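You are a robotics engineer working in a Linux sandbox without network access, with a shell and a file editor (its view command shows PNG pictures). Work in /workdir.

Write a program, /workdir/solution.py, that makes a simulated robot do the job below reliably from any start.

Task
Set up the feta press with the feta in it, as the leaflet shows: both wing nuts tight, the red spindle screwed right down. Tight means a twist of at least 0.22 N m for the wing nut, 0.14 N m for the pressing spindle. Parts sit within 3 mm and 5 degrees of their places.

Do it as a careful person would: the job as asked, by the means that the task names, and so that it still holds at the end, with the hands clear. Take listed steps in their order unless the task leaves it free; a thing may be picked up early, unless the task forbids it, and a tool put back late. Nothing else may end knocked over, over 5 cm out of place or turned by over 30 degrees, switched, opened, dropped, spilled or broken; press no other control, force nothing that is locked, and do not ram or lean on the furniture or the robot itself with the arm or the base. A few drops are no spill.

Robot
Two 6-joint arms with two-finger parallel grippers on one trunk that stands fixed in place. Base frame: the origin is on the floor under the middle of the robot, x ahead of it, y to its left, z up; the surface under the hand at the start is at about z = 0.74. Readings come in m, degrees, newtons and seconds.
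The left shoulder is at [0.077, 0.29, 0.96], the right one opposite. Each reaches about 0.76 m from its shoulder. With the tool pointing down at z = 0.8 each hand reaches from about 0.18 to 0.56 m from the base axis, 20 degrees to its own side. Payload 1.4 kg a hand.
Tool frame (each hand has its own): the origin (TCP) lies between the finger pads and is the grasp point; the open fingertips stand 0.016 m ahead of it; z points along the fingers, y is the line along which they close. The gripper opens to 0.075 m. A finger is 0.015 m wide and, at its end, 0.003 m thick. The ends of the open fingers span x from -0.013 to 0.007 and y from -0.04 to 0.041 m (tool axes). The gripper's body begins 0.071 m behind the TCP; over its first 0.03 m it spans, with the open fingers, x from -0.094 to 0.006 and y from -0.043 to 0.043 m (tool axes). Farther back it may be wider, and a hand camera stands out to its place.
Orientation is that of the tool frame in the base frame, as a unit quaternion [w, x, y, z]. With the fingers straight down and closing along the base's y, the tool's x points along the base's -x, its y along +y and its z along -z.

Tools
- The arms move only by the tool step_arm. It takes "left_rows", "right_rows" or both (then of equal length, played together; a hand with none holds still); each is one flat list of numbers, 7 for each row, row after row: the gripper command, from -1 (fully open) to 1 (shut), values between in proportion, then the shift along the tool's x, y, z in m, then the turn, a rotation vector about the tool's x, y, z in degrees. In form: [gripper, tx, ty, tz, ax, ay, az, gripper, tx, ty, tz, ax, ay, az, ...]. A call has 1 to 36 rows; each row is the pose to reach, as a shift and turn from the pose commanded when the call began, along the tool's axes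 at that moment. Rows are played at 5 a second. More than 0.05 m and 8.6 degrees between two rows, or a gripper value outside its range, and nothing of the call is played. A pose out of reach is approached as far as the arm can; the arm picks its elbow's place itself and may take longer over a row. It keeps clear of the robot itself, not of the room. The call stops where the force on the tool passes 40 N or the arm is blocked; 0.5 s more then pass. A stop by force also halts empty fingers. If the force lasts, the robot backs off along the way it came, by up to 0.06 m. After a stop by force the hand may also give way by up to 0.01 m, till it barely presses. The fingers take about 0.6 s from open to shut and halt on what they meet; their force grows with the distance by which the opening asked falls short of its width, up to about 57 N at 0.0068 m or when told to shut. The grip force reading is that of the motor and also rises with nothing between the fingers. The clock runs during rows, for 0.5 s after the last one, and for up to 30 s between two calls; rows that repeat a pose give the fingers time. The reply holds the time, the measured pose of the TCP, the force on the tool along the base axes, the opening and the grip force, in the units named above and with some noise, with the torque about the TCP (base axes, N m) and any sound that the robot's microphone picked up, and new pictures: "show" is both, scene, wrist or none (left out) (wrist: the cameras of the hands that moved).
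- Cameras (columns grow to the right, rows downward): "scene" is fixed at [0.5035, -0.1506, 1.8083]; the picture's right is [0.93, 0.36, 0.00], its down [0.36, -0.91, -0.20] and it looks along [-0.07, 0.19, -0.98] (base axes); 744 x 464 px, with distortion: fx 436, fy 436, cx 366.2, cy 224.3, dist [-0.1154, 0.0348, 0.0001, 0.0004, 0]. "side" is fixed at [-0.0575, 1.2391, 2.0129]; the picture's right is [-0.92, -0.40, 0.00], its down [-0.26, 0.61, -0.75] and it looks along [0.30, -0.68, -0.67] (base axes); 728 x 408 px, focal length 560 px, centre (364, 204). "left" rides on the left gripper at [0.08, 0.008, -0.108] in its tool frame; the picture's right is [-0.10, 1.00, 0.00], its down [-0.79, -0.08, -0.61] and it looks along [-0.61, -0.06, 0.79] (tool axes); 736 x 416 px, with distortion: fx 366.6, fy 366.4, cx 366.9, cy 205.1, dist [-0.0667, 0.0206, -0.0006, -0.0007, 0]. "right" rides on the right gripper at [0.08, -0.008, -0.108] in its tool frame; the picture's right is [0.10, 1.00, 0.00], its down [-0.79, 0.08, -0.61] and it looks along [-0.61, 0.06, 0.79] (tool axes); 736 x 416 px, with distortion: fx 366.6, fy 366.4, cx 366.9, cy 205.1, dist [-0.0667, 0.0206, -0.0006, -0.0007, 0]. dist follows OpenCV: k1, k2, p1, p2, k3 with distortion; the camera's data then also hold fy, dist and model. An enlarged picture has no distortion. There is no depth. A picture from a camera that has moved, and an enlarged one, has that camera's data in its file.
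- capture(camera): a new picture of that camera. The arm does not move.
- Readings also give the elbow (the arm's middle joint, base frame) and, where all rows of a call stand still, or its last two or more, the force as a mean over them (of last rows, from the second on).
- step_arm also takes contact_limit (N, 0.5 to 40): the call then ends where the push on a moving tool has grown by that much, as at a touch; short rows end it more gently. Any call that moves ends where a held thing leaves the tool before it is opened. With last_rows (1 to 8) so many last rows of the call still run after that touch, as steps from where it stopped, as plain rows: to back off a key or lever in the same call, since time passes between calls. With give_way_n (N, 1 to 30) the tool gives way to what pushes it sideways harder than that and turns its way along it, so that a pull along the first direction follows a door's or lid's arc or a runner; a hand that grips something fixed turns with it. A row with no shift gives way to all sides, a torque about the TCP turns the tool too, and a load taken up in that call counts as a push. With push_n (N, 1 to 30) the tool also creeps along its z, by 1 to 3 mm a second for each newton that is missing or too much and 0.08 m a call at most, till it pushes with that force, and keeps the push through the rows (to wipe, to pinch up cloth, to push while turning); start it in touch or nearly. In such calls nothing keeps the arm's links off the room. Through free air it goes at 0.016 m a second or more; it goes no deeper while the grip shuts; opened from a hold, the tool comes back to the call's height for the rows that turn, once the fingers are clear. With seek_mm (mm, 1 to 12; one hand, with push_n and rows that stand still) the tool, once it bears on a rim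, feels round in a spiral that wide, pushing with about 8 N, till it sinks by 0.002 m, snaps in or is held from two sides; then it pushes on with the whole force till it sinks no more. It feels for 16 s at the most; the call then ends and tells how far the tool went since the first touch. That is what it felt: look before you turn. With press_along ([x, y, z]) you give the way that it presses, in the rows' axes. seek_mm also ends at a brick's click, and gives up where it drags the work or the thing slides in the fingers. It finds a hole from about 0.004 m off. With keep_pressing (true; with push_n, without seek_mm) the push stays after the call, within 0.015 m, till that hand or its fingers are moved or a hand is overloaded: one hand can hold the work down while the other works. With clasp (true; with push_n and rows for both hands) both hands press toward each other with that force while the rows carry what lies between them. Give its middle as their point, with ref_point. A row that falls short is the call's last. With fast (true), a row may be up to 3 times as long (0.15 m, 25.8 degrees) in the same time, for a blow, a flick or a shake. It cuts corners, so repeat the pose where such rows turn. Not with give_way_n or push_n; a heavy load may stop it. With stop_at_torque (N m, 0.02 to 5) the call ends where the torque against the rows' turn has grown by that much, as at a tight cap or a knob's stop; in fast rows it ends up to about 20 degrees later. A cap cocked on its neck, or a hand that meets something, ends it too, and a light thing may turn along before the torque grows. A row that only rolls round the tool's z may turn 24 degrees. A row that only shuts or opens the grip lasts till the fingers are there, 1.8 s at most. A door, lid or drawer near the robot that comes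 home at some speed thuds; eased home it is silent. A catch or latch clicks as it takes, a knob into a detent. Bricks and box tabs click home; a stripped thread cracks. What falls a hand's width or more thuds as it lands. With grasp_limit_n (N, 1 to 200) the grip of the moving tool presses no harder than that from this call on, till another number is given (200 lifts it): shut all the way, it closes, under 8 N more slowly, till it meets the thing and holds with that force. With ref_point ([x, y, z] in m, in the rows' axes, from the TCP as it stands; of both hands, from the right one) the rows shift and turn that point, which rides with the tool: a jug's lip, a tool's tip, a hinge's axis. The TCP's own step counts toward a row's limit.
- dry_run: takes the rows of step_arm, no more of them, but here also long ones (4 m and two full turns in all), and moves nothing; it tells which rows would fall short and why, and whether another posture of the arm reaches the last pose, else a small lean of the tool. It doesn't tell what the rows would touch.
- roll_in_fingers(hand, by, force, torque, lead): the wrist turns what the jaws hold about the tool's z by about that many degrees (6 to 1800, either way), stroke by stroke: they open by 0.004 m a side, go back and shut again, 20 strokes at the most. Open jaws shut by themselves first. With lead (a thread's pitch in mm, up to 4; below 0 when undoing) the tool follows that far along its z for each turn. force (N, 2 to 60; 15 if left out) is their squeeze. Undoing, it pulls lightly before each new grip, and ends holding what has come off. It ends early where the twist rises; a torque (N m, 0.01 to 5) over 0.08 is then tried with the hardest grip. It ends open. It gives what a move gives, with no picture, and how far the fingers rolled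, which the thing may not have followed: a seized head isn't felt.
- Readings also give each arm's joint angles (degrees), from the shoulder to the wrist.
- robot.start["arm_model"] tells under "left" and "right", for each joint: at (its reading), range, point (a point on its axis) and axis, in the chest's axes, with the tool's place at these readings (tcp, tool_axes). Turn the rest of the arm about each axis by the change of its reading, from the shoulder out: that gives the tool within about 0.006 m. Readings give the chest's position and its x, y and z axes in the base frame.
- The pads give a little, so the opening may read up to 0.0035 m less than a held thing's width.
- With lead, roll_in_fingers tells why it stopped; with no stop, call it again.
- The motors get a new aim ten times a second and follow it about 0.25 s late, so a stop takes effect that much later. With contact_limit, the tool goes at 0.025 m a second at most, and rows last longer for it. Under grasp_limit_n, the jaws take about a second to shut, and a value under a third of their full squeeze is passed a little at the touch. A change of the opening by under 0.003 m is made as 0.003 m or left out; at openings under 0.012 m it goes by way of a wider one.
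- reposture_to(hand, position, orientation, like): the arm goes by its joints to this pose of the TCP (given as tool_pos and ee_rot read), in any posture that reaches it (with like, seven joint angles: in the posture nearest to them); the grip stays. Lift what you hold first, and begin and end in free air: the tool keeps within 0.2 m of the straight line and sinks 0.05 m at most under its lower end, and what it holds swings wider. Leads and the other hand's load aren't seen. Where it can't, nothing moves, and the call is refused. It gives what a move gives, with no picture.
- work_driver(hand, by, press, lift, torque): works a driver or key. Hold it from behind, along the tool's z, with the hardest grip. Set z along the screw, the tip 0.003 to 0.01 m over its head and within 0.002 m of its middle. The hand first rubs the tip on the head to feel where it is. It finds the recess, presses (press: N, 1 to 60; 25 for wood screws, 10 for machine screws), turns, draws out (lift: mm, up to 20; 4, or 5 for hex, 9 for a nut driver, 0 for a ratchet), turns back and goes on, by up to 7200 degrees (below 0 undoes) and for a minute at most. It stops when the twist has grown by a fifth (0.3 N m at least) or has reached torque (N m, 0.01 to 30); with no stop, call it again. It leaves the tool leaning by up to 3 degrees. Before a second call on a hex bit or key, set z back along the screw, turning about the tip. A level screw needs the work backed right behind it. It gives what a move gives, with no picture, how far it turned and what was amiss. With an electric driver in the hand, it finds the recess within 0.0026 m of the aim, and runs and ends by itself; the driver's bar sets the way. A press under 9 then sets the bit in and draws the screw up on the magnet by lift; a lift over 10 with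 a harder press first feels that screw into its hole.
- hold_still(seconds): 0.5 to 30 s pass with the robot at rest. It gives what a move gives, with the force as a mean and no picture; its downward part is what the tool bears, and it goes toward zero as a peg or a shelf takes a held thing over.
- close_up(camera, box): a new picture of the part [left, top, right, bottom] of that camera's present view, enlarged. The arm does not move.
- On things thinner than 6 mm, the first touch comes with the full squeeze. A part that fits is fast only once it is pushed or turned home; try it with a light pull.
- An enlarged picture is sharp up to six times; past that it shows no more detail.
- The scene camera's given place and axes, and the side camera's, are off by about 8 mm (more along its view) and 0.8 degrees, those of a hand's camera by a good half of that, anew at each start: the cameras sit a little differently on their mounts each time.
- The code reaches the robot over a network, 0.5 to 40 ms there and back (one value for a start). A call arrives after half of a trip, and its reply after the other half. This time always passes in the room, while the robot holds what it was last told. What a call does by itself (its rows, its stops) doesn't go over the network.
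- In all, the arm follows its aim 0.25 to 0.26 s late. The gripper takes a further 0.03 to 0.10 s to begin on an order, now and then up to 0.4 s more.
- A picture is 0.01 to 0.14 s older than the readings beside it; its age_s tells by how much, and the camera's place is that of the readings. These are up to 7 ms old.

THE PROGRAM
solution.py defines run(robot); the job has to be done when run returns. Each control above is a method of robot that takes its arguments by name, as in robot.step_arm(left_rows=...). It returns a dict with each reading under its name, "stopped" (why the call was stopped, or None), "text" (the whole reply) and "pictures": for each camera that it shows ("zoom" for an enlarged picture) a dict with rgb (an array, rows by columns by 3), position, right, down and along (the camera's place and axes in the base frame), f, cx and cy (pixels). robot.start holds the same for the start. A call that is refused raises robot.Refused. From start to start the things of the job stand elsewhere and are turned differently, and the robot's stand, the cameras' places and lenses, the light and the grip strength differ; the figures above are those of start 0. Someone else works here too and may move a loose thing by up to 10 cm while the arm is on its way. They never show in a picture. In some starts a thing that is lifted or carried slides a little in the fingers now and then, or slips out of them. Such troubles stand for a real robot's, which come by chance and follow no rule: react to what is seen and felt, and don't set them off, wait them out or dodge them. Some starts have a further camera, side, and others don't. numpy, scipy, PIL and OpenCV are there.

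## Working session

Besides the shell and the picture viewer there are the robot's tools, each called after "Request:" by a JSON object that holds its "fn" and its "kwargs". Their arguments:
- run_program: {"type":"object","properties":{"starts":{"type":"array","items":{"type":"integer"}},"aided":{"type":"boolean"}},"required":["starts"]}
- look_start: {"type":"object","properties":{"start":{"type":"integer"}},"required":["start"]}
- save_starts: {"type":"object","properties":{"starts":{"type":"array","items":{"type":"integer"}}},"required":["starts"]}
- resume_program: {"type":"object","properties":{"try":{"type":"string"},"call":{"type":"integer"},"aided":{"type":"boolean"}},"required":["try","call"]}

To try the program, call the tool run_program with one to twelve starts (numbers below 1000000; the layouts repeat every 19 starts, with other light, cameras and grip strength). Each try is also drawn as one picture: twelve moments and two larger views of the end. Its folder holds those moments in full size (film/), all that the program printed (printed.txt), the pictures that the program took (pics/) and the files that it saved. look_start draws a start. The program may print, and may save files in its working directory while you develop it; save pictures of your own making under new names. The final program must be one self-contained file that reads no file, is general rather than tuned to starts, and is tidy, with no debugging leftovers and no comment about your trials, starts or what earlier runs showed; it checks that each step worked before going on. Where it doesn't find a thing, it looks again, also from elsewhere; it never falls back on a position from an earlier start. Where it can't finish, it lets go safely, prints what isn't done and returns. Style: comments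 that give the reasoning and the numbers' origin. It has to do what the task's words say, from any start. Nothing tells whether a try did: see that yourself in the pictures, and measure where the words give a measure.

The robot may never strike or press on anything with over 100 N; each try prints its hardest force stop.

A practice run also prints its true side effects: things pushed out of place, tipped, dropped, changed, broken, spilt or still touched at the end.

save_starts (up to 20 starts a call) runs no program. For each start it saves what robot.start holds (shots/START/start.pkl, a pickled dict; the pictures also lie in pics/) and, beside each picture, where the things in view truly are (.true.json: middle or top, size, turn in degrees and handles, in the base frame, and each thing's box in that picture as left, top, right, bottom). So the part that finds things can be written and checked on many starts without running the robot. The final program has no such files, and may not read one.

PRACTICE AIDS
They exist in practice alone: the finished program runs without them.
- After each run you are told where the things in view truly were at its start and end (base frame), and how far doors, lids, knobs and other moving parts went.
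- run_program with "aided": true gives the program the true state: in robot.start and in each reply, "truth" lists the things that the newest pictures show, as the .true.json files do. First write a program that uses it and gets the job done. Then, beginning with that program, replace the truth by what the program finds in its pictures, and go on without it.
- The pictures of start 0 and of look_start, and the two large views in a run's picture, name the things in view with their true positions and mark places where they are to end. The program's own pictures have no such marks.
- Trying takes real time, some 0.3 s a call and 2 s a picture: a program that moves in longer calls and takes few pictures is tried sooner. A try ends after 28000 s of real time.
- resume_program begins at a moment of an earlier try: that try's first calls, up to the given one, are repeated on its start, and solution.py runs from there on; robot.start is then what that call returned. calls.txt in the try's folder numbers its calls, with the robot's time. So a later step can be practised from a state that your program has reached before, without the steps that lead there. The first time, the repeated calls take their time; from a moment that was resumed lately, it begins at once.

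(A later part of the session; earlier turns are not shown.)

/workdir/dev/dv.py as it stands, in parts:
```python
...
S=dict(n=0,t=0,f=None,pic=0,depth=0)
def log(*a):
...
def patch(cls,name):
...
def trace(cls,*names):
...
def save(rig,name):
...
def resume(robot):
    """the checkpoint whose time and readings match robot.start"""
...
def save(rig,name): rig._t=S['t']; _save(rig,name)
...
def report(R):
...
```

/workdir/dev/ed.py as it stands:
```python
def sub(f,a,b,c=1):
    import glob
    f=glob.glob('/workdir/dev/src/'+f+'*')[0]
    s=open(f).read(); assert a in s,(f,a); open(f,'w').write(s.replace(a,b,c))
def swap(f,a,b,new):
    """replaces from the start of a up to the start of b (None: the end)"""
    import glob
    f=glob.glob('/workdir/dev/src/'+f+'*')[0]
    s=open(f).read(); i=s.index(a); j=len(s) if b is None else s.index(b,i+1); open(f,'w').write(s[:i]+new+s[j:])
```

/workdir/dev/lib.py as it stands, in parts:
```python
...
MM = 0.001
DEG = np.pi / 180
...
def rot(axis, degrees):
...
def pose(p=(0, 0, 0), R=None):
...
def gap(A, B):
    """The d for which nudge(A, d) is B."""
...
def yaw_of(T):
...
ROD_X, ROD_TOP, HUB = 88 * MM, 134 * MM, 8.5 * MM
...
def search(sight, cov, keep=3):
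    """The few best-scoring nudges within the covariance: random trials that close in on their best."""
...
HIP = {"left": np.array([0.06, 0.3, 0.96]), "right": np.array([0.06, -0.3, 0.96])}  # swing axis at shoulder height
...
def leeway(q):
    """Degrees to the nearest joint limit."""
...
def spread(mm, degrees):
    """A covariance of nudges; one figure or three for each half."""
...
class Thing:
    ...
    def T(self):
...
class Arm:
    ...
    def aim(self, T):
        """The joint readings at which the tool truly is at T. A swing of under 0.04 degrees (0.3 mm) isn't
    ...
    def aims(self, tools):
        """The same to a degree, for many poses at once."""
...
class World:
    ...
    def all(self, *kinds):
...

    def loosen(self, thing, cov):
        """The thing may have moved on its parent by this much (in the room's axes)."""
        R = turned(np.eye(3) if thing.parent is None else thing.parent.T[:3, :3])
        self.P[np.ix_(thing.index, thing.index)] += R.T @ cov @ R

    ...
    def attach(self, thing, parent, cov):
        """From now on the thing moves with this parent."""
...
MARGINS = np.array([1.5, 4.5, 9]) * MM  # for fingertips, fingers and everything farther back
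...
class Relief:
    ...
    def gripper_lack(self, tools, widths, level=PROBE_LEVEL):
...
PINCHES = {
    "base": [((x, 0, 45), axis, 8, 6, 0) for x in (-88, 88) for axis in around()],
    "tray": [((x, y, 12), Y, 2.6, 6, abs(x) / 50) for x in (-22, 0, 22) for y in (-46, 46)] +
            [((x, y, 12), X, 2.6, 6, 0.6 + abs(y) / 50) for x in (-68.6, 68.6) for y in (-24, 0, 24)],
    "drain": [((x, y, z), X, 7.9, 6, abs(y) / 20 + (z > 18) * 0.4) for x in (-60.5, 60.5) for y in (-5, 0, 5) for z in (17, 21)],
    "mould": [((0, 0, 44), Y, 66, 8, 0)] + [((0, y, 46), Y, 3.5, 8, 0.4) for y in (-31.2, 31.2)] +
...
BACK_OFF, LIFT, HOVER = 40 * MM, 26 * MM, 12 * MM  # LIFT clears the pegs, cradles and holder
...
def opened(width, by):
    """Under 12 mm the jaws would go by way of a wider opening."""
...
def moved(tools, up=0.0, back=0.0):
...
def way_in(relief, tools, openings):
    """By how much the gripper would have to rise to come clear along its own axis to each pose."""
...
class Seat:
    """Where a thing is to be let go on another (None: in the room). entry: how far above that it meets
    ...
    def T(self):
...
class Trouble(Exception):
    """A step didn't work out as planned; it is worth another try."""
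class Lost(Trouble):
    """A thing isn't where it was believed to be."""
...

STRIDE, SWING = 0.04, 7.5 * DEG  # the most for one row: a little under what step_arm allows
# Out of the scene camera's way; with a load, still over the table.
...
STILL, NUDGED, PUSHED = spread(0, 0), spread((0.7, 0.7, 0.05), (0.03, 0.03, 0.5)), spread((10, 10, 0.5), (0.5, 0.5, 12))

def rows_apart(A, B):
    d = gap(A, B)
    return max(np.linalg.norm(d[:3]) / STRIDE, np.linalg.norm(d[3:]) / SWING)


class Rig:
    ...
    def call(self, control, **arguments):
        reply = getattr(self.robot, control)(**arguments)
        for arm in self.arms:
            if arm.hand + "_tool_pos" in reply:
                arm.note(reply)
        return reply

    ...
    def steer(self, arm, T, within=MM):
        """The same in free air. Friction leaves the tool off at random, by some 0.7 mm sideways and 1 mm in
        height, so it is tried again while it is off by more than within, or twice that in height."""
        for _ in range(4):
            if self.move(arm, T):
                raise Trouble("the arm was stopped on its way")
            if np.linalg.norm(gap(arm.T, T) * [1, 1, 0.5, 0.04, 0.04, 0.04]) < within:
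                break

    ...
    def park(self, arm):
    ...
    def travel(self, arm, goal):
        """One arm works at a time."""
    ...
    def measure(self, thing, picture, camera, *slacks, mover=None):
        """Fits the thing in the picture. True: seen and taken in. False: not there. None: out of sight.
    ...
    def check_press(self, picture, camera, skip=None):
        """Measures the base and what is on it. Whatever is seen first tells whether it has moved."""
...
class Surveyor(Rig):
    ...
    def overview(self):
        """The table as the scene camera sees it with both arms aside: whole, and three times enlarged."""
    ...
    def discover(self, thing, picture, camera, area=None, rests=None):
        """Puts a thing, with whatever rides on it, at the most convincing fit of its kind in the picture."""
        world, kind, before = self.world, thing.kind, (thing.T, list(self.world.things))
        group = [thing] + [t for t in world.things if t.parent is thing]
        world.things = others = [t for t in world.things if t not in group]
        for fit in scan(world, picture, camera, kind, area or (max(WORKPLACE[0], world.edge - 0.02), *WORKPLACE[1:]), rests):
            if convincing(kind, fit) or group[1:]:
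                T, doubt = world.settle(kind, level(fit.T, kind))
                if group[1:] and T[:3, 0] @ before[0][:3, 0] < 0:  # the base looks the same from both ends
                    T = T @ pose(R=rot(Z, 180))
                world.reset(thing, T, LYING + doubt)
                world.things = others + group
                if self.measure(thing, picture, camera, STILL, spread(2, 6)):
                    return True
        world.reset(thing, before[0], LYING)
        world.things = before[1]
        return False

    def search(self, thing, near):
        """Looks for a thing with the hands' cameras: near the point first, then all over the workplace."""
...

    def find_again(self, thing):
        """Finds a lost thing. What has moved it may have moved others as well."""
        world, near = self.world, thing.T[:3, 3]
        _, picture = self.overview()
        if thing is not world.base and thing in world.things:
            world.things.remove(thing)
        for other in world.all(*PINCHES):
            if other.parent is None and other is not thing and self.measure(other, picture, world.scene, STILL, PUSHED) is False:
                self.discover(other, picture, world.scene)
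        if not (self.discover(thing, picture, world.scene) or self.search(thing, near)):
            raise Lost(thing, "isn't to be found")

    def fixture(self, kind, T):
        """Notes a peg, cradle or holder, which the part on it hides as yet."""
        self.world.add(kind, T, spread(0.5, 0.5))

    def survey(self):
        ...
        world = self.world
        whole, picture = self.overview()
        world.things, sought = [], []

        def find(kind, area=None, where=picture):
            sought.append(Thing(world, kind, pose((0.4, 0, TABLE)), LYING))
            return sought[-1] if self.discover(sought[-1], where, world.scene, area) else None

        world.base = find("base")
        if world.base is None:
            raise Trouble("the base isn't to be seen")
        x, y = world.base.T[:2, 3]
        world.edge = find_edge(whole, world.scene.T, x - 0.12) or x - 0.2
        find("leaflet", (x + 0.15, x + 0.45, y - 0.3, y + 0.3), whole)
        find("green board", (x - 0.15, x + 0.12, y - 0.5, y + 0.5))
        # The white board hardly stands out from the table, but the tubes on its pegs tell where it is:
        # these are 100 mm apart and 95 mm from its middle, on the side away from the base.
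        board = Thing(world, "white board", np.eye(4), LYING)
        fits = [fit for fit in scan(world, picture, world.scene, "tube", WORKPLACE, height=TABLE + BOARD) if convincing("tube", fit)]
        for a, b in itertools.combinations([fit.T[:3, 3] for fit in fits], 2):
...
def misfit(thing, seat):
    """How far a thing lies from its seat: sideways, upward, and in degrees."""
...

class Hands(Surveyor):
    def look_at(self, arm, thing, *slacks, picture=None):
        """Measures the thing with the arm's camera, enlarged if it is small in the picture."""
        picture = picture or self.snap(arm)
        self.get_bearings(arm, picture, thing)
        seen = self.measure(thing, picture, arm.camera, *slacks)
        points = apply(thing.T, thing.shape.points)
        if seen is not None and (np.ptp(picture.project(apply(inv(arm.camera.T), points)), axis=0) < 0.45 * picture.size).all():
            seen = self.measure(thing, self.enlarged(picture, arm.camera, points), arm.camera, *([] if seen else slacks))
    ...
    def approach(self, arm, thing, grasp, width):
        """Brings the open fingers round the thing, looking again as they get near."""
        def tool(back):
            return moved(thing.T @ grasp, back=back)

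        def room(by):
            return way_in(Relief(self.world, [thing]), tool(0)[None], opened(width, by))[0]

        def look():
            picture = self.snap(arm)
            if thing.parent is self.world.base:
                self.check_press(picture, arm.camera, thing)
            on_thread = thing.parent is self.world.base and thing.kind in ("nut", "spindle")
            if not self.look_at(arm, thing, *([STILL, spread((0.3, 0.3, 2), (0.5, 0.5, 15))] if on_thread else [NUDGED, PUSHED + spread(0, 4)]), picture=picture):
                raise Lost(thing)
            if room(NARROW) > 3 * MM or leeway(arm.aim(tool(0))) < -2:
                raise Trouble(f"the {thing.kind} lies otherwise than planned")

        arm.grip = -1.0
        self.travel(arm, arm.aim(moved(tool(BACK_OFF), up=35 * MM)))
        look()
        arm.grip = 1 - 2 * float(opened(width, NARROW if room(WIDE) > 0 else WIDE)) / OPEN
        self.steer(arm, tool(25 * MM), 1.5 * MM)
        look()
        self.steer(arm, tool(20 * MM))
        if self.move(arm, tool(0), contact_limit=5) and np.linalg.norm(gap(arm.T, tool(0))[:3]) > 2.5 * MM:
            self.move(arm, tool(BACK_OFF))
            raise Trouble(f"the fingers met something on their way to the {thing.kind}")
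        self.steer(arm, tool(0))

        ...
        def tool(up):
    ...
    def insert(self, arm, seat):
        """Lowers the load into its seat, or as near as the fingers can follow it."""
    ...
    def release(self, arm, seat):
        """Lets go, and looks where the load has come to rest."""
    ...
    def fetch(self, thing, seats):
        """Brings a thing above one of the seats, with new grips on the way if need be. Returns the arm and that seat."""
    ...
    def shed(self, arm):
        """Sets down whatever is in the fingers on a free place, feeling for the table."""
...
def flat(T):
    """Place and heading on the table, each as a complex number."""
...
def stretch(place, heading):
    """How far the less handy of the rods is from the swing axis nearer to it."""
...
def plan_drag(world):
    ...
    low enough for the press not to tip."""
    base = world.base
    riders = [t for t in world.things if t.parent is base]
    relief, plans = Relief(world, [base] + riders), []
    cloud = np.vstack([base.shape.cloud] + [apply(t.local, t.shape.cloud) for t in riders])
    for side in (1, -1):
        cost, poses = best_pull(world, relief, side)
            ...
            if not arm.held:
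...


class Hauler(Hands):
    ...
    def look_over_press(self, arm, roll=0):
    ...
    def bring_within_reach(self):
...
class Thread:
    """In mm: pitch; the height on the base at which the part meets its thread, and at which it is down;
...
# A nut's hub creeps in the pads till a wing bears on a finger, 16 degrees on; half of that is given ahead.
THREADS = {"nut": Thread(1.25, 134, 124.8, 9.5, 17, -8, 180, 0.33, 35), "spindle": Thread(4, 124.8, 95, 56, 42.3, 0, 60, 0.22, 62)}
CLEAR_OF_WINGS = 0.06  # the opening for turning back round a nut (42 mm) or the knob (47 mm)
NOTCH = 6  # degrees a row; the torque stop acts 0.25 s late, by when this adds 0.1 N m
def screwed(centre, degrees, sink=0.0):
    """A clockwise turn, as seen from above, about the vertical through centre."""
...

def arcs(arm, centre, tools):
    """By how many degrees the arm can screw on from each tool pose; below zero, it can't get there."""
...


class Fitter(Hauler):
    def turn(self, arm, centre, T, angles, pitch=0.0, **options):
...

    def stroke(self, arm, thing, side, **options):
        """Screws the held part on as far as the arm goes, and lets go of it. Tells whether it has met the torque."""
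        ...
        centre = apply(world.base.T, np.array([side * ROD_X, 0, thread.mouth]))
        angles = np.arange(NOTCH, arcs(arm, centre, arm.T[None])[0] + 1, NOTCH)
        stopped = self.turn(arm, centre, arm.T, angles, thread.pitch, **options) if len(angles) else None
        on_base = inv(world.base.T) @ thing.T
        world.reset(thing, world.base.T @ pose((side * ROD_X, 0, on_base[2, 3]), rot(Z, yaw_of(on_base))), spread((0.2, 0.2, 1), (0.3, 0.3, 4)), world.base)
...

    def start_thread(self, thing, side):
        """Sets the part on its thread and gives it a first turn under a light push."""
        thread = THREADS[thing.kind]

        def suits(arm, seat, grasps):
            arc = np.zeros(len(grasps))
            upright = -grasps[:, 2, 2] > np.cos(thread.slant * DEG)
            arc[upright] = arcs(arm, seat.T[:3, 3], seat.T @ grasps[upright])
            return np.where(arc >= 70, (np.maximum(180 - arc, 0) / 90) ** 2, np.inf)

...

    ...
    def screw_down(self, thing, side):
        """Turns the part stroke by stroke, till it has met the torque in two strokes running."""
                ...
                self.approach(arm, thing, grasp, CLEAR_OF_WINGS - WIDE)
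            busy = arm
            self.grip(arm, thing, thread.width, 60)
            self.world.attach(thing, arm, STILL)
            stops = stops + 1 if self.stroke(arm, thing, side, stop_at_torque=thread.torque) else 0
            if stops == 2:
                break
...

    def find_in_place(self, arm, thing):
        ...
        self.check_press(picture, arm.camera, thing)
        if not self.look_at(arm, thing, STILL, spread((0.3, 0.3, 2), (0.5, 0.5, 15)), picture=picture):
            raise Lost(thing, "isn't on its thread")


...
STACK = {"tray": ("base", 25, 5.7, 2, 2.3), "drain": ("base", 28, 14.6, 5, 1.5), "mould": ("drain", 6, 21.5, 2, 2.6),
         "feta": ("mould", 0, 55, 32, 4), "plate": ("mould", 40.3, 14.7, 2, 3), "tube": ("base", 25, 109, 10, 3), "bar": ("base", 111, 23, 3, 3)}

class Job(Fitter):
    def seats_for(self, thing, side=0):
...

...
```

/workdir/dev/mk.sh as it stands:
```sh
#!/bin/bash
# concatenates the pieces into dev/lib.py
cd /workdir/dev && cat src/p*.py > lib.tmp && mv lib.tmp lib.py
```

View /tmp/drag.png

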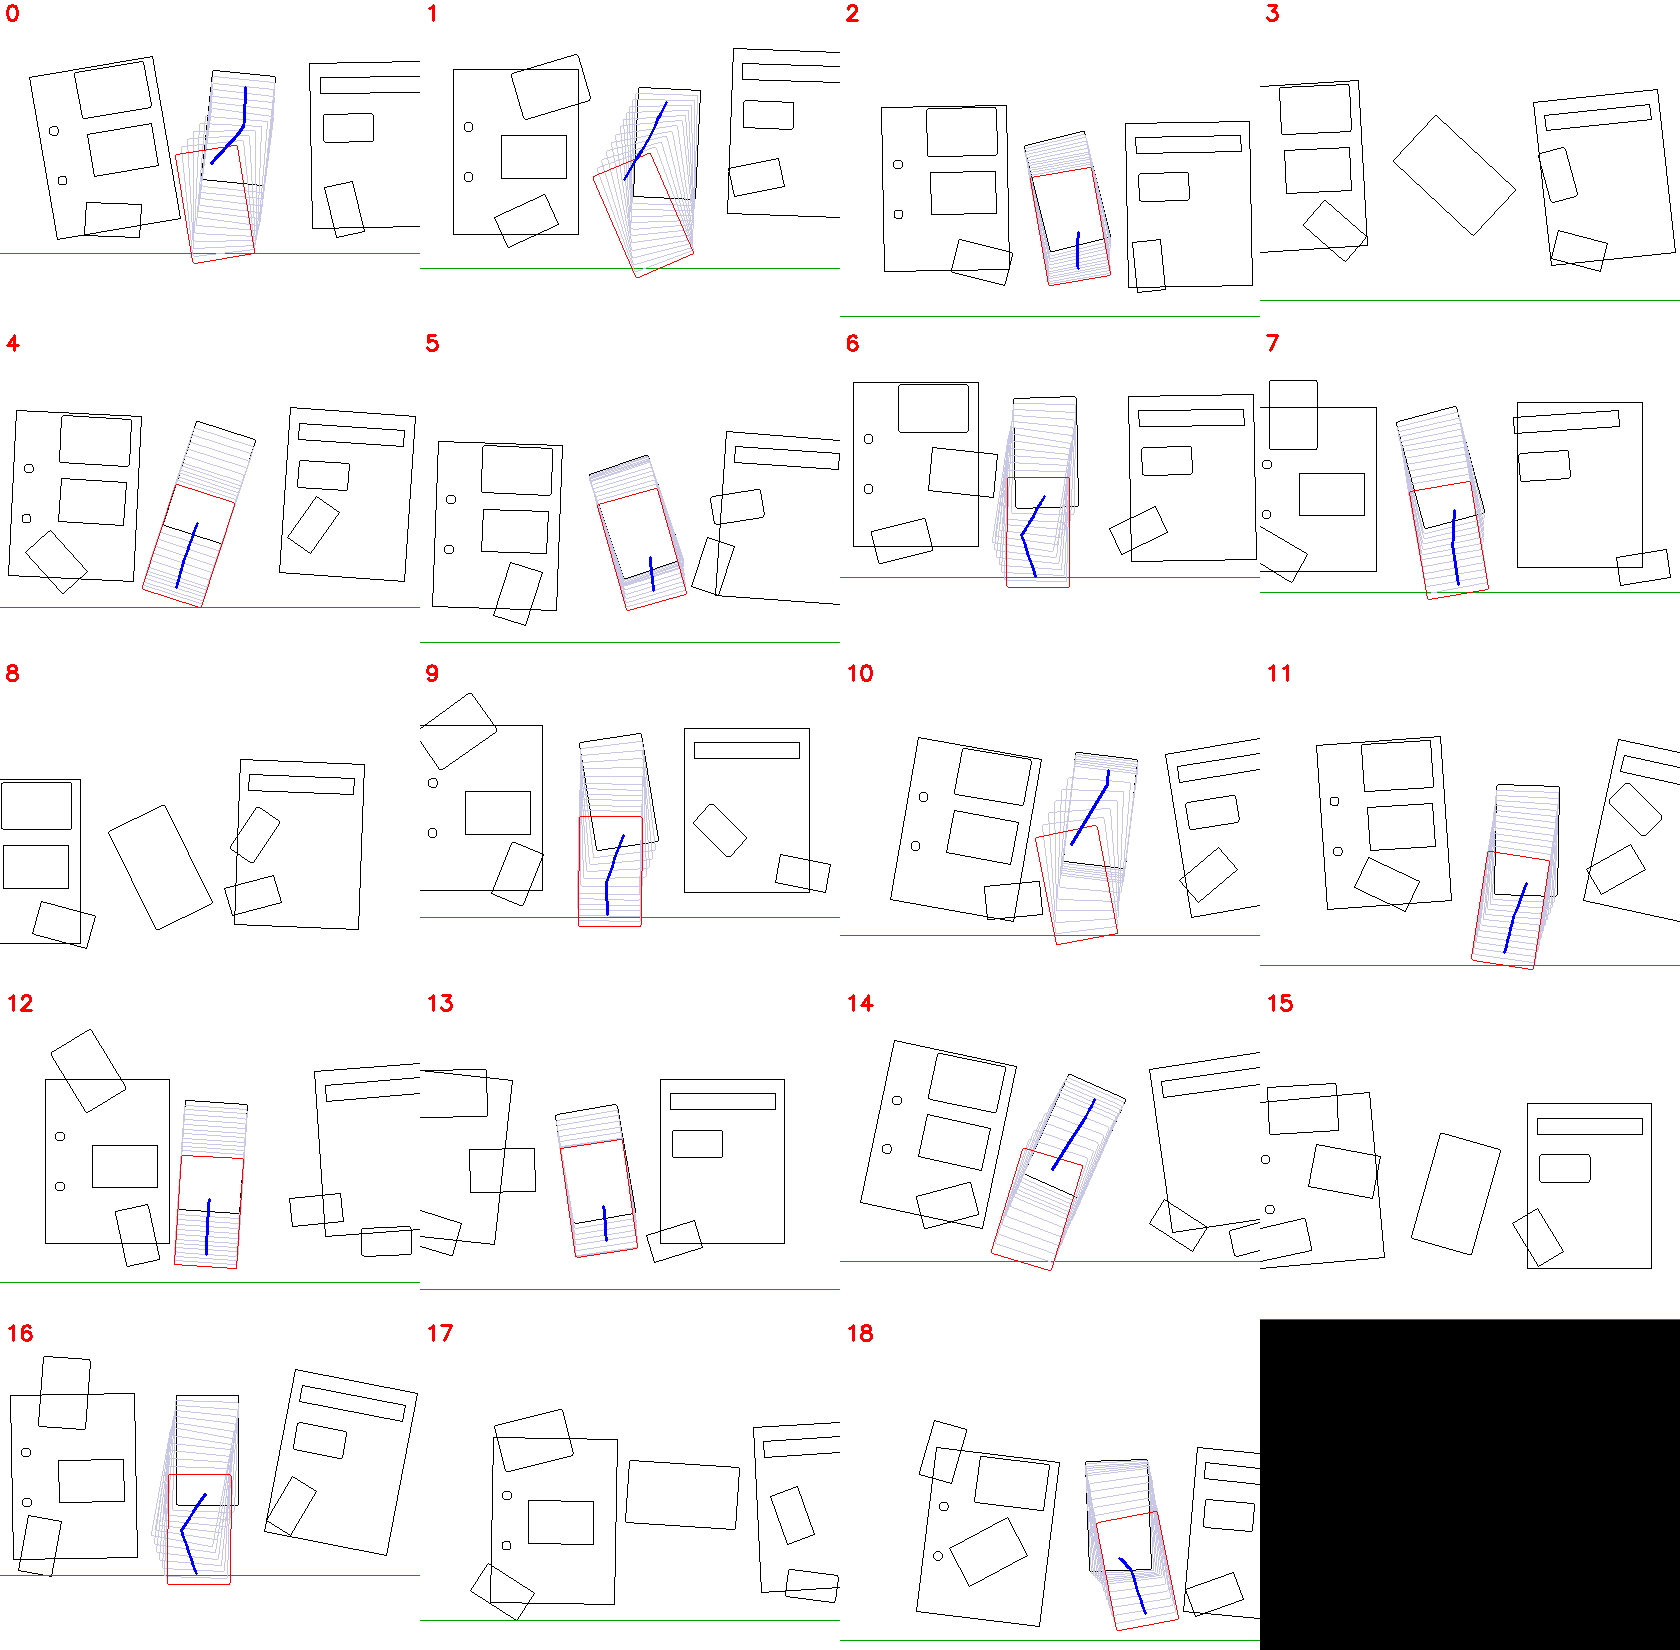

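```bash
cd /workdir/dev; cat > /tmp/e.py <<'EOF'
from ed import *
# ---- rig
sub('p70','''STRIDE, SWING =''','''class Blocked(Trouble):
    """The arm has met something where there should be nothing."""


STRIDE, SWING =''')
sub('p70','raise Trouble("the arm was stopped on its way")','raise Blocked("the arm was stopped on its way")',2)
sub('p70','''        reply = getattr(self.robot, control)(**arguments)
''','''        try:
            reply = getattr(self.robot, control)(**arguments)
        except self.robot.Refused as refusal:
            raise Trouble(f"{control} was refused: {refusal}") from refusal
''')
swap('p70','    def find_again','    def fixture','''    def take_stock(self, skip=None):
        """Checks on all loose things from above, and returns that picture. What isn't there is struck off."""
        world = self.world
        _, picture = self.overview()
        if skip is not world.base and skip in world.things:
            world.things.remove(skip)
        gone = [t for t in world.all("green board", *PINCHES)
                if t.parent is None and t is not skip and self.measure(t, picture, world.scene, STILL, PUSHED) is False]
        world.things = [t for t in world.things if t not in gone or t is world.base]
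        for thing in gone:
            self.discover(thing, picture, world.scene)
        return picture

    def find_again(self, thing):
        """Finds a lost thing. What has moved it may have moved others as well."""
        near = thing.T[:3, 3]
        if not (self.discover(thing, self.take_stock(thing), self.world.scene) or self.search(thing, near)):
            raise Lost(thing, "isn't to be found")

''')
sub('p70','''        world.base = find("base")
        if world.base is None:
            raise Trouble("the base isn't to be seen")
''','''        world.base = find("base") or sought[0]
        if not world.things and not self.search(world.base, world.base.T[:3, 3]):
            raise Trouble("the base isn't to be found")
''')
# ---- approach
sub('p80','''            if thing.parent is self.world.base:
                self.check_press(picture, arm.camera, thing)
            on_thread = thing.parent is self.world.base and thing.kind in ("nut", "spindle")
            if not self.look_at(arm, thing, *([STILL, spread((0.3, 0.3, 2), (0.5, 0.5, 15))] if on_thread else [NUDGED, PUSHED + spread(0, 4)]), picture=picture):
                raise Lost(thing)
''','''            if base in (thing, thing.parent):
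                self.check_press(picture, arm.camera, thing if thing.parent else None)
            slacks = (STILL, SCREWED) if on_thread(thing) else (NUDGED, PUSHED + spread(0, 4))
            if thing is not base and not self.look_at(arm, thing, *slacks, picture=picture):
                raise Lost(thing)
''')
sub('p80','''            return way_in(Relief(self.world, [thing]), tool(0)[None], opened(width, by))[0]
''','''            return way_in(Relief(self.world, self.world.group(thing)), tool(0)[None], opened(width, by))[0]
''')
sub('p80','''        arm.grip = -1.0
        self.travel(arm, arm.aim(moved(tool(BACK_OFF), up=35 * MM)))''','''        base, arm.grip = self.world.base, -1.0
        self.travel(arm, arm.aim(moved(tool(BACK_OFF), up=35 * MM)))''')
sub('p80','''class Hands(''','''def on_thread(thing):
    """Whether this is a nut that stands on a rod, or the spindle in its bush."""
    if thing.kind not in THREADS or getattr(thing.parent, "kind", None) != "base":
        return False
    x, y, z = thing.local[:3, 3]
    return np.hypot(abs(x) - ROD_X * (thing.kind == "nut"), y) < 3 * MM and z < THREADS[thing.kind].mouth + MM and thing.local[2, 2] > 0.99


class Hands(''')
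sub('p70','''

def rows_apart''','''SCREWED = spread((0.3, 0.3, 2), (0.5, 0.5, 15))  # a part on its thread may not have followed the fingers


def rows_apart''')
sub('p40','''    def loosen(''','''    def group(self, thing):
        """The thing and what rides on it."""
        return [thing] + [t for t in self.things if t.parent is thing]

    def loosen(''')
sub('p70','group = [thing] + [t for t in world.things if t.parent is thing]','group = world.group(thing)')
sub('p82','''    base = world.base
    riders = [t for t in world.things if t.parent is base]
    relief, plans = Relief(world, [base] + riders), []
''','''    base, *riders = group = world.group(world.base)
    relief, plans = Relief(world, group), []
''')
# ---- screwing
sub('p85','Thread(4, 124.8, 95,','Thread(4, 124.8, 104,')
swap('p85','def arcs','class Fitter','''def arcs(arm, centre, tools, margin=4):
    """By how many degrees the arm can screw on from each tool pose; below zero, it can't get there."""
    free = leeway(arm.aims(np.array([screwed(centre, NOTCH * k) @ tools for k in range(35)]))) > margin
    return NOTCH * (np.cumprod(free, 0).sum(0) - 1)


''')
sub('p85','''        angles = np.arange(NOTCH, arcs(arm, centre, arm.T[None])[0] + 1, NOTCH)
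        stopped = self.turn(arm, centre, arm.T, angles, thread.pitch, **options) if len(angles) else None
''','''        angles = np.arange(NOTCH, max(arcs(arm, centre, arm.T[None], margin=0)[0], NOTCH) + 1, NOTCH)
        clear = Relief(world).gripper_lack(np.array([screwed(centre, a) @ arm.T for a in angles]), CLEAR_OF_WINGS) < MARGINS[0]
        stopped = self.turn(arm, centre, arm.T, angles[:max(np.cumprod(clear).sum(), 1)], thread.pitch, **options)
''')
sub('p85','''        thread = THREADS[thing.kind]

        def suits(arm, seat, grasps):
            arc = np.zeros(len(grasps))
            upright = -grasps[:, 2, 2] > np.cos(thread.slant * DEG)
            arc[upright] = arcs(arm, seat.T[:3, 3], seat.T @ grasps[upright])
''','''        thread, relief = THREADS[thing.kind], Relief(self.world, [thing])

        def suits(arm, seat, grasps):
            arc = np.zeros(len(grasps))
            upright = -grasps[:, 2, 2] > np.cos(thread.slant * DEG)
            arc[upright] = arcs(arm, seat.T[:3, 3], seat.T @ grasps[upright])
            for a in (35, 70):
                k = np.flatnonzero(arc >= 70)
                arc[k] *= relief.gripper_lack(screwed(seat.T[:3, 3], a) @ seat.T @ grasps[k], CLEAR_OF_WINGS) < 0
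''')
sub('p85','''            stops = stops + 1 if self.stroke(arm, thing, side, stop_at_torque=thread.torque) else 0
''','''            push = {"push_n": 3} if height > thread.mouth - 4.5 * MM else {}  # the thread may not have caught yet
            stops = stops + 1 if self.stroke(arm, thing, side, stop_at_torque=thread.torque, **push) else 0
''')
sub('p85','''            busy = arm
''','''            busy, height = arm, thing.local[2, 3]
''')
sub('p85','STILL, spread((0.3, 0.3, 2), (0.5, 0.5, 15)), picture','STILL, SCREWED, picture')
swap('p90','class Job',None,'''STEPS_OF_LEAFLET = [("tray", 0), ("drain", 0), ("mould", 0), ("feta", 0), ("plate", 0), ("tube", 1), ("tube", -1), ("bar", 0),
                    ("nut", 1), ("nut", -1), ("spindle", 0)]  # with the side, for what goes on a rod


class Job(Fitter):
    def __init__(self, robot):
        super().__init__(robot)
        self.undone, self.loose = list(STEPS_OF_LEAFLET), []

    def seats_for(self, thing, side):
        guide, *sizes = STACK[thing.kind]
        height, entry, fall, within = np.array(sizes) * MM
        return [Seat(self.world.all(guide)[0], pose((side * ROD_X, 0, height), rot(Z, yaw)), entry, fall, within)
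                for yaw in range(0, 360, 30 if side else 180)]

    def stack(self, thing, side):
        seats = self.seats_for(thing, side)
        if not (thing.parent is self.world.base and any(sits(thing, seat) for seat in seats)):
            arm, seat = self.fetch(thing, seats)
            self.insert(arm, seat)
            self.release(arm, seat)
            if not sits(thing, seat):
                aside, above, turn = misfit(thing, seat)
                raise Trouble(f"the {thing.kind} sits {aside / MM:.1f} mm aside, {above / MM:.1f} mm high and {turn:.1f} degrees askew")

    def mount(self, thing, side):
        if thing not in self.world.things:
            self.find_again(thing)
        self.bring_within_reach()
        if thing.kind in STACK:
            return self.stack(thing, side)
        if not on_thread(thing):
            self.start_thread(thing, side)
        self.screw_down(thing, side)

    def find_on_press(self, thing):
        """Looks from two sides whether the thing is about where it was believed to be on the press."""
        arm = min((arm for arm in self.arms if not arm.held), key=lambda arm: np.linalg.norm(HIP[arm.hand] - self.world.base.T[:3, 3]))
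        if thing.parent is not self.world.base:
            self.world.attach(thing, self.world.base, STILL)
        return any(self.look_at(arm, thing, spread(1, 2), spread(8, 10), picture=self.look_over_press(arm, roll)) for roll in (-60, 60))

    def recover(self, trouble, again):
        """again: whether the last try has failed too; then a load is put down, to be taken anew."""
        lost = getattr(trouble, "thing", None)
        near_press = lost in self.loose and np.linalg.norm(gap(lost.T, self.world.base.T)[:2]) < 0.13 and lost in self.world.things
        for arm in self.arms:
            if arm.held and (arm.held is lost or again):
                self.shed(arm)
        if isinstance(trouble, Blocked):
            self.take_stock()
        if lost and not (near_press and self.find_on_press(lost)):
            self.find_again(lost)

    def persist(self, step, *arguments, tries=8):
        """Runs a step till it works, putting right between the tries what can be put right."""
        trouble = None
        for k in range(tries):
            try:
                if trouble:
                    self.recover(trouble, k % 3 == 0)
                return step(*arguments)
            except Trouble as error:
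                trouble = error
        raise trouble

    def prepare(self):
        self.loose = [thing for thing in self.persist(self.survey, tries=2) if thing is not self.world.base]
        for arm in self.arms:
            self.persist(self.calibrate, arm)

    def assemble(self):
        while self.undone:
            kind, side = self.undone[0]
            thing = max((t for t in self.loose if t.kind == kind), key=lambda t: t in self.world.things)
            self.persist(self.mount, thing, side)
            self.loose.remove(thing)
            self.undone.pop(0)

    def stand_clear(self):
        for arm in self.arms:
            if arm.held:
                self.shed(arm)
        for arm in self.arms:
            self.park(arm)


def run(robot):
    job = Job(robot)
    try:
        job.prepare()
        job.assemble()
        print("The press is set up.")
    except Trouble as trouble:
        print(f"Stopped, since {trouble}. Not done: {', '.join(kind for kind, _ in job.undone)}.")
    try:
        job.persist(job.stand_clear, tries=3)
    except Trouble as trouble:
        print(f"The hands may not be clear, since {trouble}.")
''')
sub('p80','''def on_thread(''','''def sits(thing, seat):
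    aside, above, turn = misfit(thing, seat)
    return aside < seat.within and above < 2.5 * MM and turn < 4


def on_thread(''')
EOF
PYTHONPATH=.:$PYTHONPATH python3 /tmp/e.py; ./mk.sh
cat >> dv.py <<'EOF'
trace(Hauler,'drag'); trace(Job,'find_on_press'); trace(Surveyor,'take_stock')
@patch(lib,'plan_drag')
def _(old,world):
    r=old(world); log('plan_drag',r[0].hand,'grasp',r[1][:3,3]/MM,'z',r[1][:3,2].round(2).tolist(),'from',world.base.T[:2,3]/MM,'%.0f'%yaw_of(world.base.T),'to',r[3][-1][:2,3]/MM,'%.0f'%yaw_of(r[3][-1]),'stretch %.3f'%stretch(*flat(r[3][-1]))); return r
@patch(Job,'persist')
def _(old,s,step,*a,**k):
    name=step.__name__
    if name=='mount' and not S.get('first'): save(s,'%s%s'%(a[0].kind,a[1] or ''))
    S['first']=False
    if name=='mount' and S.get('until')==a[0].kind: raise Trouble('(until)')
    return old(s,step,*a,**k)
@patch(Job,'recover')
def _(old,s,trouble,again):
    S.setdefault('troubles',[]).append('%d:%s'%(S['n'],str(trouble).replace('the ','')[:42])); log('TROUBLE',trouble); return old(s,trouble,again)
def main(robot,until=None):
    R,name=resume(robot); S['until']=until; t0=time.time()
    try:
        if R is None: R=Job(robot); R.prepare()
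        else: S['first']=True
        R.assemble(); print('DONE',end=' ')
    except Trouble as e: print('GAVE UP',R.undone[0],e); log('GAVE UP',e)
    except Exception as e: print('CRASH',repr(e)); log(traceback.format_exc()[-1500:])
    try: R.persist(R.stand_clear,tries=3)
    except Exception as e: print('CLEAR',repr(e)); log(traceback.format_exc()[-1500:])
    log('END',report(R)); print('real %.0f cpu %.0f'%(time.time()-t0,time.process_time()),S.get('troubles',''))
EOF
cat > ../solution.py <<'EOF'
import sys; sys.path.insert(0,'/workdir/dev')
import dv
def run(robot): dv.main(robot,until='drain')
EOF
python3 -c "import dv"; python3 -m pyflakes lib.py 2>&1 | head
```

```text
python3.13: No module named pyflakes
```

Request:
{"fn": "run_program", "kwargs": {"starts": [19,20,25,29,33,30], "aided": true}}

```text
start 19: the program ran to its end; ended at 159 s after 93 calls; force stops 0; side effects: none; picture: runs/030_start19/film.png
truly, at the start (base frame, m): press base middle [0.544, 0.073, 0.807], turned 174.0 degrees; drip tray middle [0.62, 0.324, 0.761], turned -80.0 degrees; drain plate middle [0.5, 0.304, 0.766], turned -80.0 degrees; cheese mould middle [0.36, 0.324, 0.779], turned 87.0 degrees; feta block middle [0.544, -0.147, 0.772], turned -89.0 degrees; pressing plate middle [0.381, -0.139, 0.767], turned 13.0 degrees; cross bar middle [0.63, -0.196, 0.769], turned -89.0 degrees; spacer tube middle [0.439, 0.425, 0.795], turned -80.0 degrees; spacer tube middle [0.538, 0.442, 0.795], turned -80.0 degrees; wing nut middle [0.472, -0.279, 0.76], turned 38.0 degrees; wing nut middle [0.408, -0.292, 0.76], turned 7.0 degrees; pressing spindle middle [0.571, -0.251, 0.783], turned -123.0 degrees; white prep board middle [0.504, 0.34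, 0.753], turned -80.0 degrees; green prep board middle [0.51, -0.197, 0.757], turned -89.0 degrees
truly, at the end (base frame, m): press base middle [0.383, 0.124, 0.807], turned 173.0 degrees; drip tray middle [0.383, 0.124, 0.773], turned -6.0 degrees; drain plate middle [0.5, 0.304, 0.766], turned -81.0 degrees; cheese mould middle [0.36, 0.325, 0.779], turned 87.0 degrees; feta block middle [0.544, -0.147, 0.772], turned -89.0 degrees; pressing plate middle [0.381, -0.139, 0.767], turned 13.0 degrees; cross bar middle [0.63, -0.196, 0.769], turned -89.0 degrees; spacer tube middle [0.439, 0.426, 0.795], turned -81.0 degrees; spacer tube middle [0.538, 0.442, 0.795], turned -81.0 degrees; wing nut middle [0.472, -0.279, 0.76], turned 38.0 degrees; wing nut middle [0.408, -0.292, 0.76], turned 7.0 degrees; pressing spindle middle [0.571, -0.251, 0.783], turned -123.0 degrees
GAVE UP ('drain', 0) (until)
real 302 cpu 39

start 20: the program ran to its end; ended at 154 s after 80 calls; force stops 0; side effects: none; picture: runs/030_start20/film.png
truly, at the start (base frame, m): press base middle [0.513, 0.056, 0.807], turned -3.0 degrees; drip tray middle [0.626, 0.288, 0.761], turned -73.0 degrees; drain plate middle [0.486, 0.323, 0.766], turned -90.0 degrees; cheese mould middle [0.358, 0.337, 0.779], turned 115.0 degrees; feta block middle [0.57, -0.147, 0.772], turned -92.0 degrees; pressing plate middle [0.445, -0.123, 0.767], turned 102.0 degrees; cross bar middle [0.654, -0.2, 0.769], turned -92.0 degrees; spacer tube middle [0.446, 0.453, 0.795], turned -90.0 degrees; spacer tube middle [0.546, 0.453, 0.795], turned -90.0 degrees; wing nut middle [0.487, -0.293, 0.76], turned 158.0 degrees; wing nut middle [0.393, -0.272, 0.76], turned -96.0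 degrees; pressing spindle middle [0.572, -0.267, 0.783], turned -92.0 degrees; green prep board middle [0.534, -0.196, 0.757], turned -92.0 degrees; white prep board middle [0.496, 0.358, 0.753], turned -90.0 degrees
truly, at the end (base frame, m): press base middle [0.411, 0.091, 0.807], turned 53.0 degrees; drip tray middle [0.413, 0.091, 0.773], turned -127.0 degrees; drain plate middle [0.486, 0.323, 0.766], turned -90.0 degrees; cheese mould middle [0.358, 0.337, 0.779], turned 115.0 degrees; feta block middle [0.57, -0.147, 0.772], turned -92.0 degrees; pressing plate middle [0.445, -0.123, 0.767], turned 102.0 degrees; cross bar middle [0.654, -0.2, 0.769], turned -92.0 degrees; spacer tube middle [0.446, 0.453, 0.795], turned -90.0 degrees; spacer tube middle [0.546, 0.453, 0.795], turned -90.0 degrees; wing nut middle [0.487, -0.293, 0.76], turned 158.0 degrees; wing nut middle [0.393, -0.272, 0.76], turned -96.0 degrees; pressing spindle middle [0.572, -0.267, 0.783], turned -92.0 degrees
GAVE UP ('drain', 0) (until)
real 299 cpu 38 ['52:tray lies otherwise than planned']

start 25: the program ran to its end; ended at 354 s after 184 calls; force stops 7, the hardest at 40 N; side effects: none; picture: runs/030_start25/film.png
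truly, at the start (base frame, m): press base middle [0.555, 0.138, 0.807], turned -179.0 degrees; drip tray middle [0.644, 0.363, 0.761], turned -90.0 degrees; drain plate middle [0.515, 0.304, 0.766], turned -96.0 degrees; cheese mould middle [0.379, 0.426, 0.779], turned 104.0 degrees; feta block middle [0.538, -0.104, 0.772], turned -89.0 degrees; pressing plate middle [0.399, -0.047, 0.767], turned -65.0 degrees; cross bar middle [0.624, -0.153, 0.769], turned -89.0 degrees; spacer tube middle [0.482, 0.493, 0.795], turned -90.0 degrees; spacer tube middle [0.582, 0.493, 0.795], turned -90.0 degrees; wing nut middle [0.452, -0.169, 0.76], turned 138.0 degrees; wing nut middle [0.435, -0.249, 0.76], turned -88.0 degrees; pressing spindle middle [0.545, -0.224, 0.783], turned -89.0 degrees; white prep board middle [0.532, 0.398, 0.753], turned -90.0 degrees; green prep board middle [0.504, -0.155, 0.757], turned -89.0 degrees
truly, at the end (base frame, m): press base middle [0.385, 0.159, 0.807], turned 179.0 degrees; drip tray middle [0.57, 0.142, 0.749], turned -94.0 degrees; drain plate middle [0.515, 0.304, 0.766], turned -96.0 degrees; cheese mould middle [0.379, 0.426, 0.779], turned 104.0 degrees; feta block middle [0.538, -0.104, 0.772], turned -89.0 degrees; pressing plate middle [0.399, -0.047, 0.767], turned -65.0 degrees; cross bar middle [0.624, -0.153, 0.769], turned -89.0 degrees; spacer tube middle [0.482, 0.493, 0.795], turned -90.0 degrees; spacer tube middle [0.582, 0.493, 0.795], turned -90.0 degrees; wing nut middle [0.452, -0.169, 0.76], turned 138.0 degrees; wing nut middle [0.435, -0.249, 0.76], turned -88.0 degrees; pressing spindle middle [0.545, -0.224, 0.783], turned -89.0 degrees
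GAVE UP ('tray', 0) the arm was stopped on its way
real 593 cpu 71 ["78:tray isn't where it was", '110:arm was stopped on its way', '123:arm was stopped on its way', '134:arm was stopped on its way', '147:arm was stopped on its way', '160:arm was stopped on its way', '171:arm was stopped on its way']

start 29: the program ran to its end; ended at 189 s after 100 calls; force stops 0; side effects: none; picture: runs/030_start29/film.png
truly, at the start (base frame, m): press base middle [0.499, 0.029, 0.807], turned -7.0 degrees; drip tray middle [0.566, 0.244, 0.761], turned -100.0 degrees; drain plate middle [0.445, 0.265, 0.766], turned -100.0 degrees; cheese mould middle [0.319, 0.203, 0.779], turned -84.0 degrees; feta block middle [0.495, -0.195, 0.772], turned -81.0 degrees; pressing plate middle [0.37, -0.187, 0.767], turned -50.0 degrees; cross bar middle [0.587, -0.231, 0.769], turned -81.0 degrees; spacer tube middle [0.428, 0.399, 0.795], turned -100.0 degrees; spacer tube middle [0.526, 0.383, 0.795], turned -100.0 degrees; wing nut middle [0.422, -0.353, 0.76], turned 121.0 degrees; wing nut middle [0.397, -0.305, 0.76], turned 14.0 degrees; pressing spindle middle [0.49, -0.314, 0.773], turned 7.0 degrees; white prep board middle [0.461, 0.298, 0.753], turned -100.0 degrees; green prep board middle [0.468, -0.25, 0.757], turned -81.0 degrees
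truly, at the end (base frame, m): press base middle [0.346, 0.075, 0.807], turned 7.0 degrees; drip tray middle [0.346, 0.075, 0.773], turned 7.0 degrees; drain plate middle [0.445, 0.265, 0.766], turned -100.0 degrees; cheese mould middle [0.319, 0.203, 0.779], turned -84.0 degrees; feta block middle [0.495, -0.195, 0.772], turned -81.0 degrees; pressing plate middle [0.37, -0.187, 0.767], turned -50.0 degrees; cross bar middle [0.587, -0.231, 0.769], turned -81.0 degrees; spacer tube middle [0.428, 0.399, 0.795], turned -100.0 degrees; spacer tube middle [0.526, 0.383, 0.795], turned -100.0 degrees; wing nut middle [0.422, -0.353, 0.76], turned 121.0 degrees; wing nut middle [0.397, -0.305, 0.76], turned 14.0 degrees; pressing spindle middle [0.49, -0.314, 0.773], turned 7.0 degrees
GAVE UP ('drain', 0) (until)
real 349 cpu 43 ["59:tray isn't in fingers as it was"]

start 33: the program ran to its end; ended at 189 s after 106 calls; force stops 0; side effects: none; picture: runs/030_start33/film.png
truly, at the start (base frame, m): press base middle [0.507, 0.08, 0.807], turned -24.0 degrees; drip tray middle [0.614, 0.296, 0.761], turned -102.0 degrees; drain plate middle [0.495, 0.321, 0.766], turned -102.0 degrees; cheese mould middle [0.369, 0.335, 0.779], turned 105.0 degrees; feta block middle [0.304, -0.283, 0.76], turned -76.0 degrees; pressing plate middle [0.329, -0.127, 0.767], turned 57.0 degrees; cross bar middle [0.615, -0.199, 0.769], turned -82.0 degrees; spacer tube middle [0.482, 0.456, 0.795], turned -102.0 degrees; spacer tube middle [0.58, 0.436, 0.795], turned -102.0 degrees; wing nut middle [0.506, -0.196, 0.76], turned 83.0 degrees; wing nut middle [0.399, -0.255, 0.76], turned 169.0 degrees; pressing spindle middle [0.562, -0.304, 0.773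], turned 108.0 degrees; white prep board middle [0.511, 0.353, 0.753], turned -102.0 degrees; green prep board middle [0.496, -0.215, 0.757], turned -82.0 degrees; red lead middle [0.656, -0.46, 0.743]
truly, at the end (base frame, m): press base middle [0.39, 0.06, 0.807], turned -78.0 degrees; drip tray middle [0.39, 0.061, 0.773], turned 102.0 degrees; drain plate middle [0.495, 0.321, 0.766], turned -102.0 degrees; cheese mould middle [0.369, 0.335, 0.779], turned 105.0 degrees; feta block middle [0.304, -0.283, 0.76], turned -76.0 degrees; pressing plate middle [0.329, -0.127, 0.767], turned 57.0 degrees; cross bar middle [0.615, -0.199, 0.769], turned -82.0 degrees; spacer tube middle [0.482, 0.456, 0.795], turned -102.0 degrees; spacer tube middle [0.58, 0.436, 0.795], turned -102.0 degrees; wing nut middle [0.506, -0.196, 0.76], turned 83.0 degrees; wing nut middle [0.399, -0.255, 0.76], turned 169.0 degrees; pressing spindle middle [0.562, -0.304, 0.773], turned 108.0 degrees
GAVE UP ('drain', 0) (until)
real 363 cpu 44 ['62:tray has slipped']

start 30: the program ran to its end; ended at 149 s after 82 calls; force stops 0; side effects: none; picture: runs/030_start30/film.png
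truly, at the start (base frame, m): press base middle [0.439, 0.016, 0.807], turned -1.0 degrees; drip tray middle [0.588, 0.275, 0.761], turned -86.0 degrees; drain plate middle [0.466, 0.267, 0.766], turned -86.0 degrees; cheese mould middle [0.351, 0.296, 0.779], turned 65.0 degrees; feta block middle [0.501, -0.201, 0.772], turned -135.0 degrees; pressing plate middle [0.381, -0.162, 0.767], turned 120.0 degrees; cross bar middle [0.571, -0.278, 0.769], turned -102.0 degrees; spacer tube middle [0.417, 0.394, 0.795], turned -86.0 degrees; spacer tube middle [0.517, 0.401, 0.795], turned -86.0 degrees; wing nut middle [0.373, -0.313, 0.76], turned 52.0 degrees; wing nut middle [0.332, -0.3, 0.763], turned -102.0 degrees; pressing spindle middle [0.429, -0.328, 0.773], turned 144.0 degrees; white prep board middle [0.474, 0.302, 0.753], turned -86.0 degrees; green prep board middle [0.454, -0.254, 0.757], turned -102.0 degrees
truly, at the end (base frame, m): press base middle [0.352, 0.059, 0.807], turned 25.0 degrees; drip tray middle [0.351, 0.06, 0.773], turned 26.0 degrees; drain plate middle [0.466, 0.267, 0.766], turned -86.0 degrees; cheese mould middle [0.351, 0.296, 0.779], turned 65.0 degrees; feta block middle [0.501, -0.201, 0.772], turned -135.0 degrees; pressing plate middle [0.381, -0.162, 0.767], turned 120.0 degrees; cross bar middle [0.571, -0.278, 0.769], turned -102.0 degrees; spacer tube middle [0.417, 0.394, 0.795], turned -86.0 degrees; spacer tube middle [0.517, 0.401, 0.795], turned -86.0 degrees; wing nut middle [0.373, -0.313, 0.76], turned 52.0 degrees; wing nut middle [0.332, -0.3, 0.763], turned -102.0 degrees; pressing spindle middle [0.429, -0.328, 0.773], turned 144.0 degrees
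GAVE UP ('drain', 0) (until)
real 292 cpu 37
```

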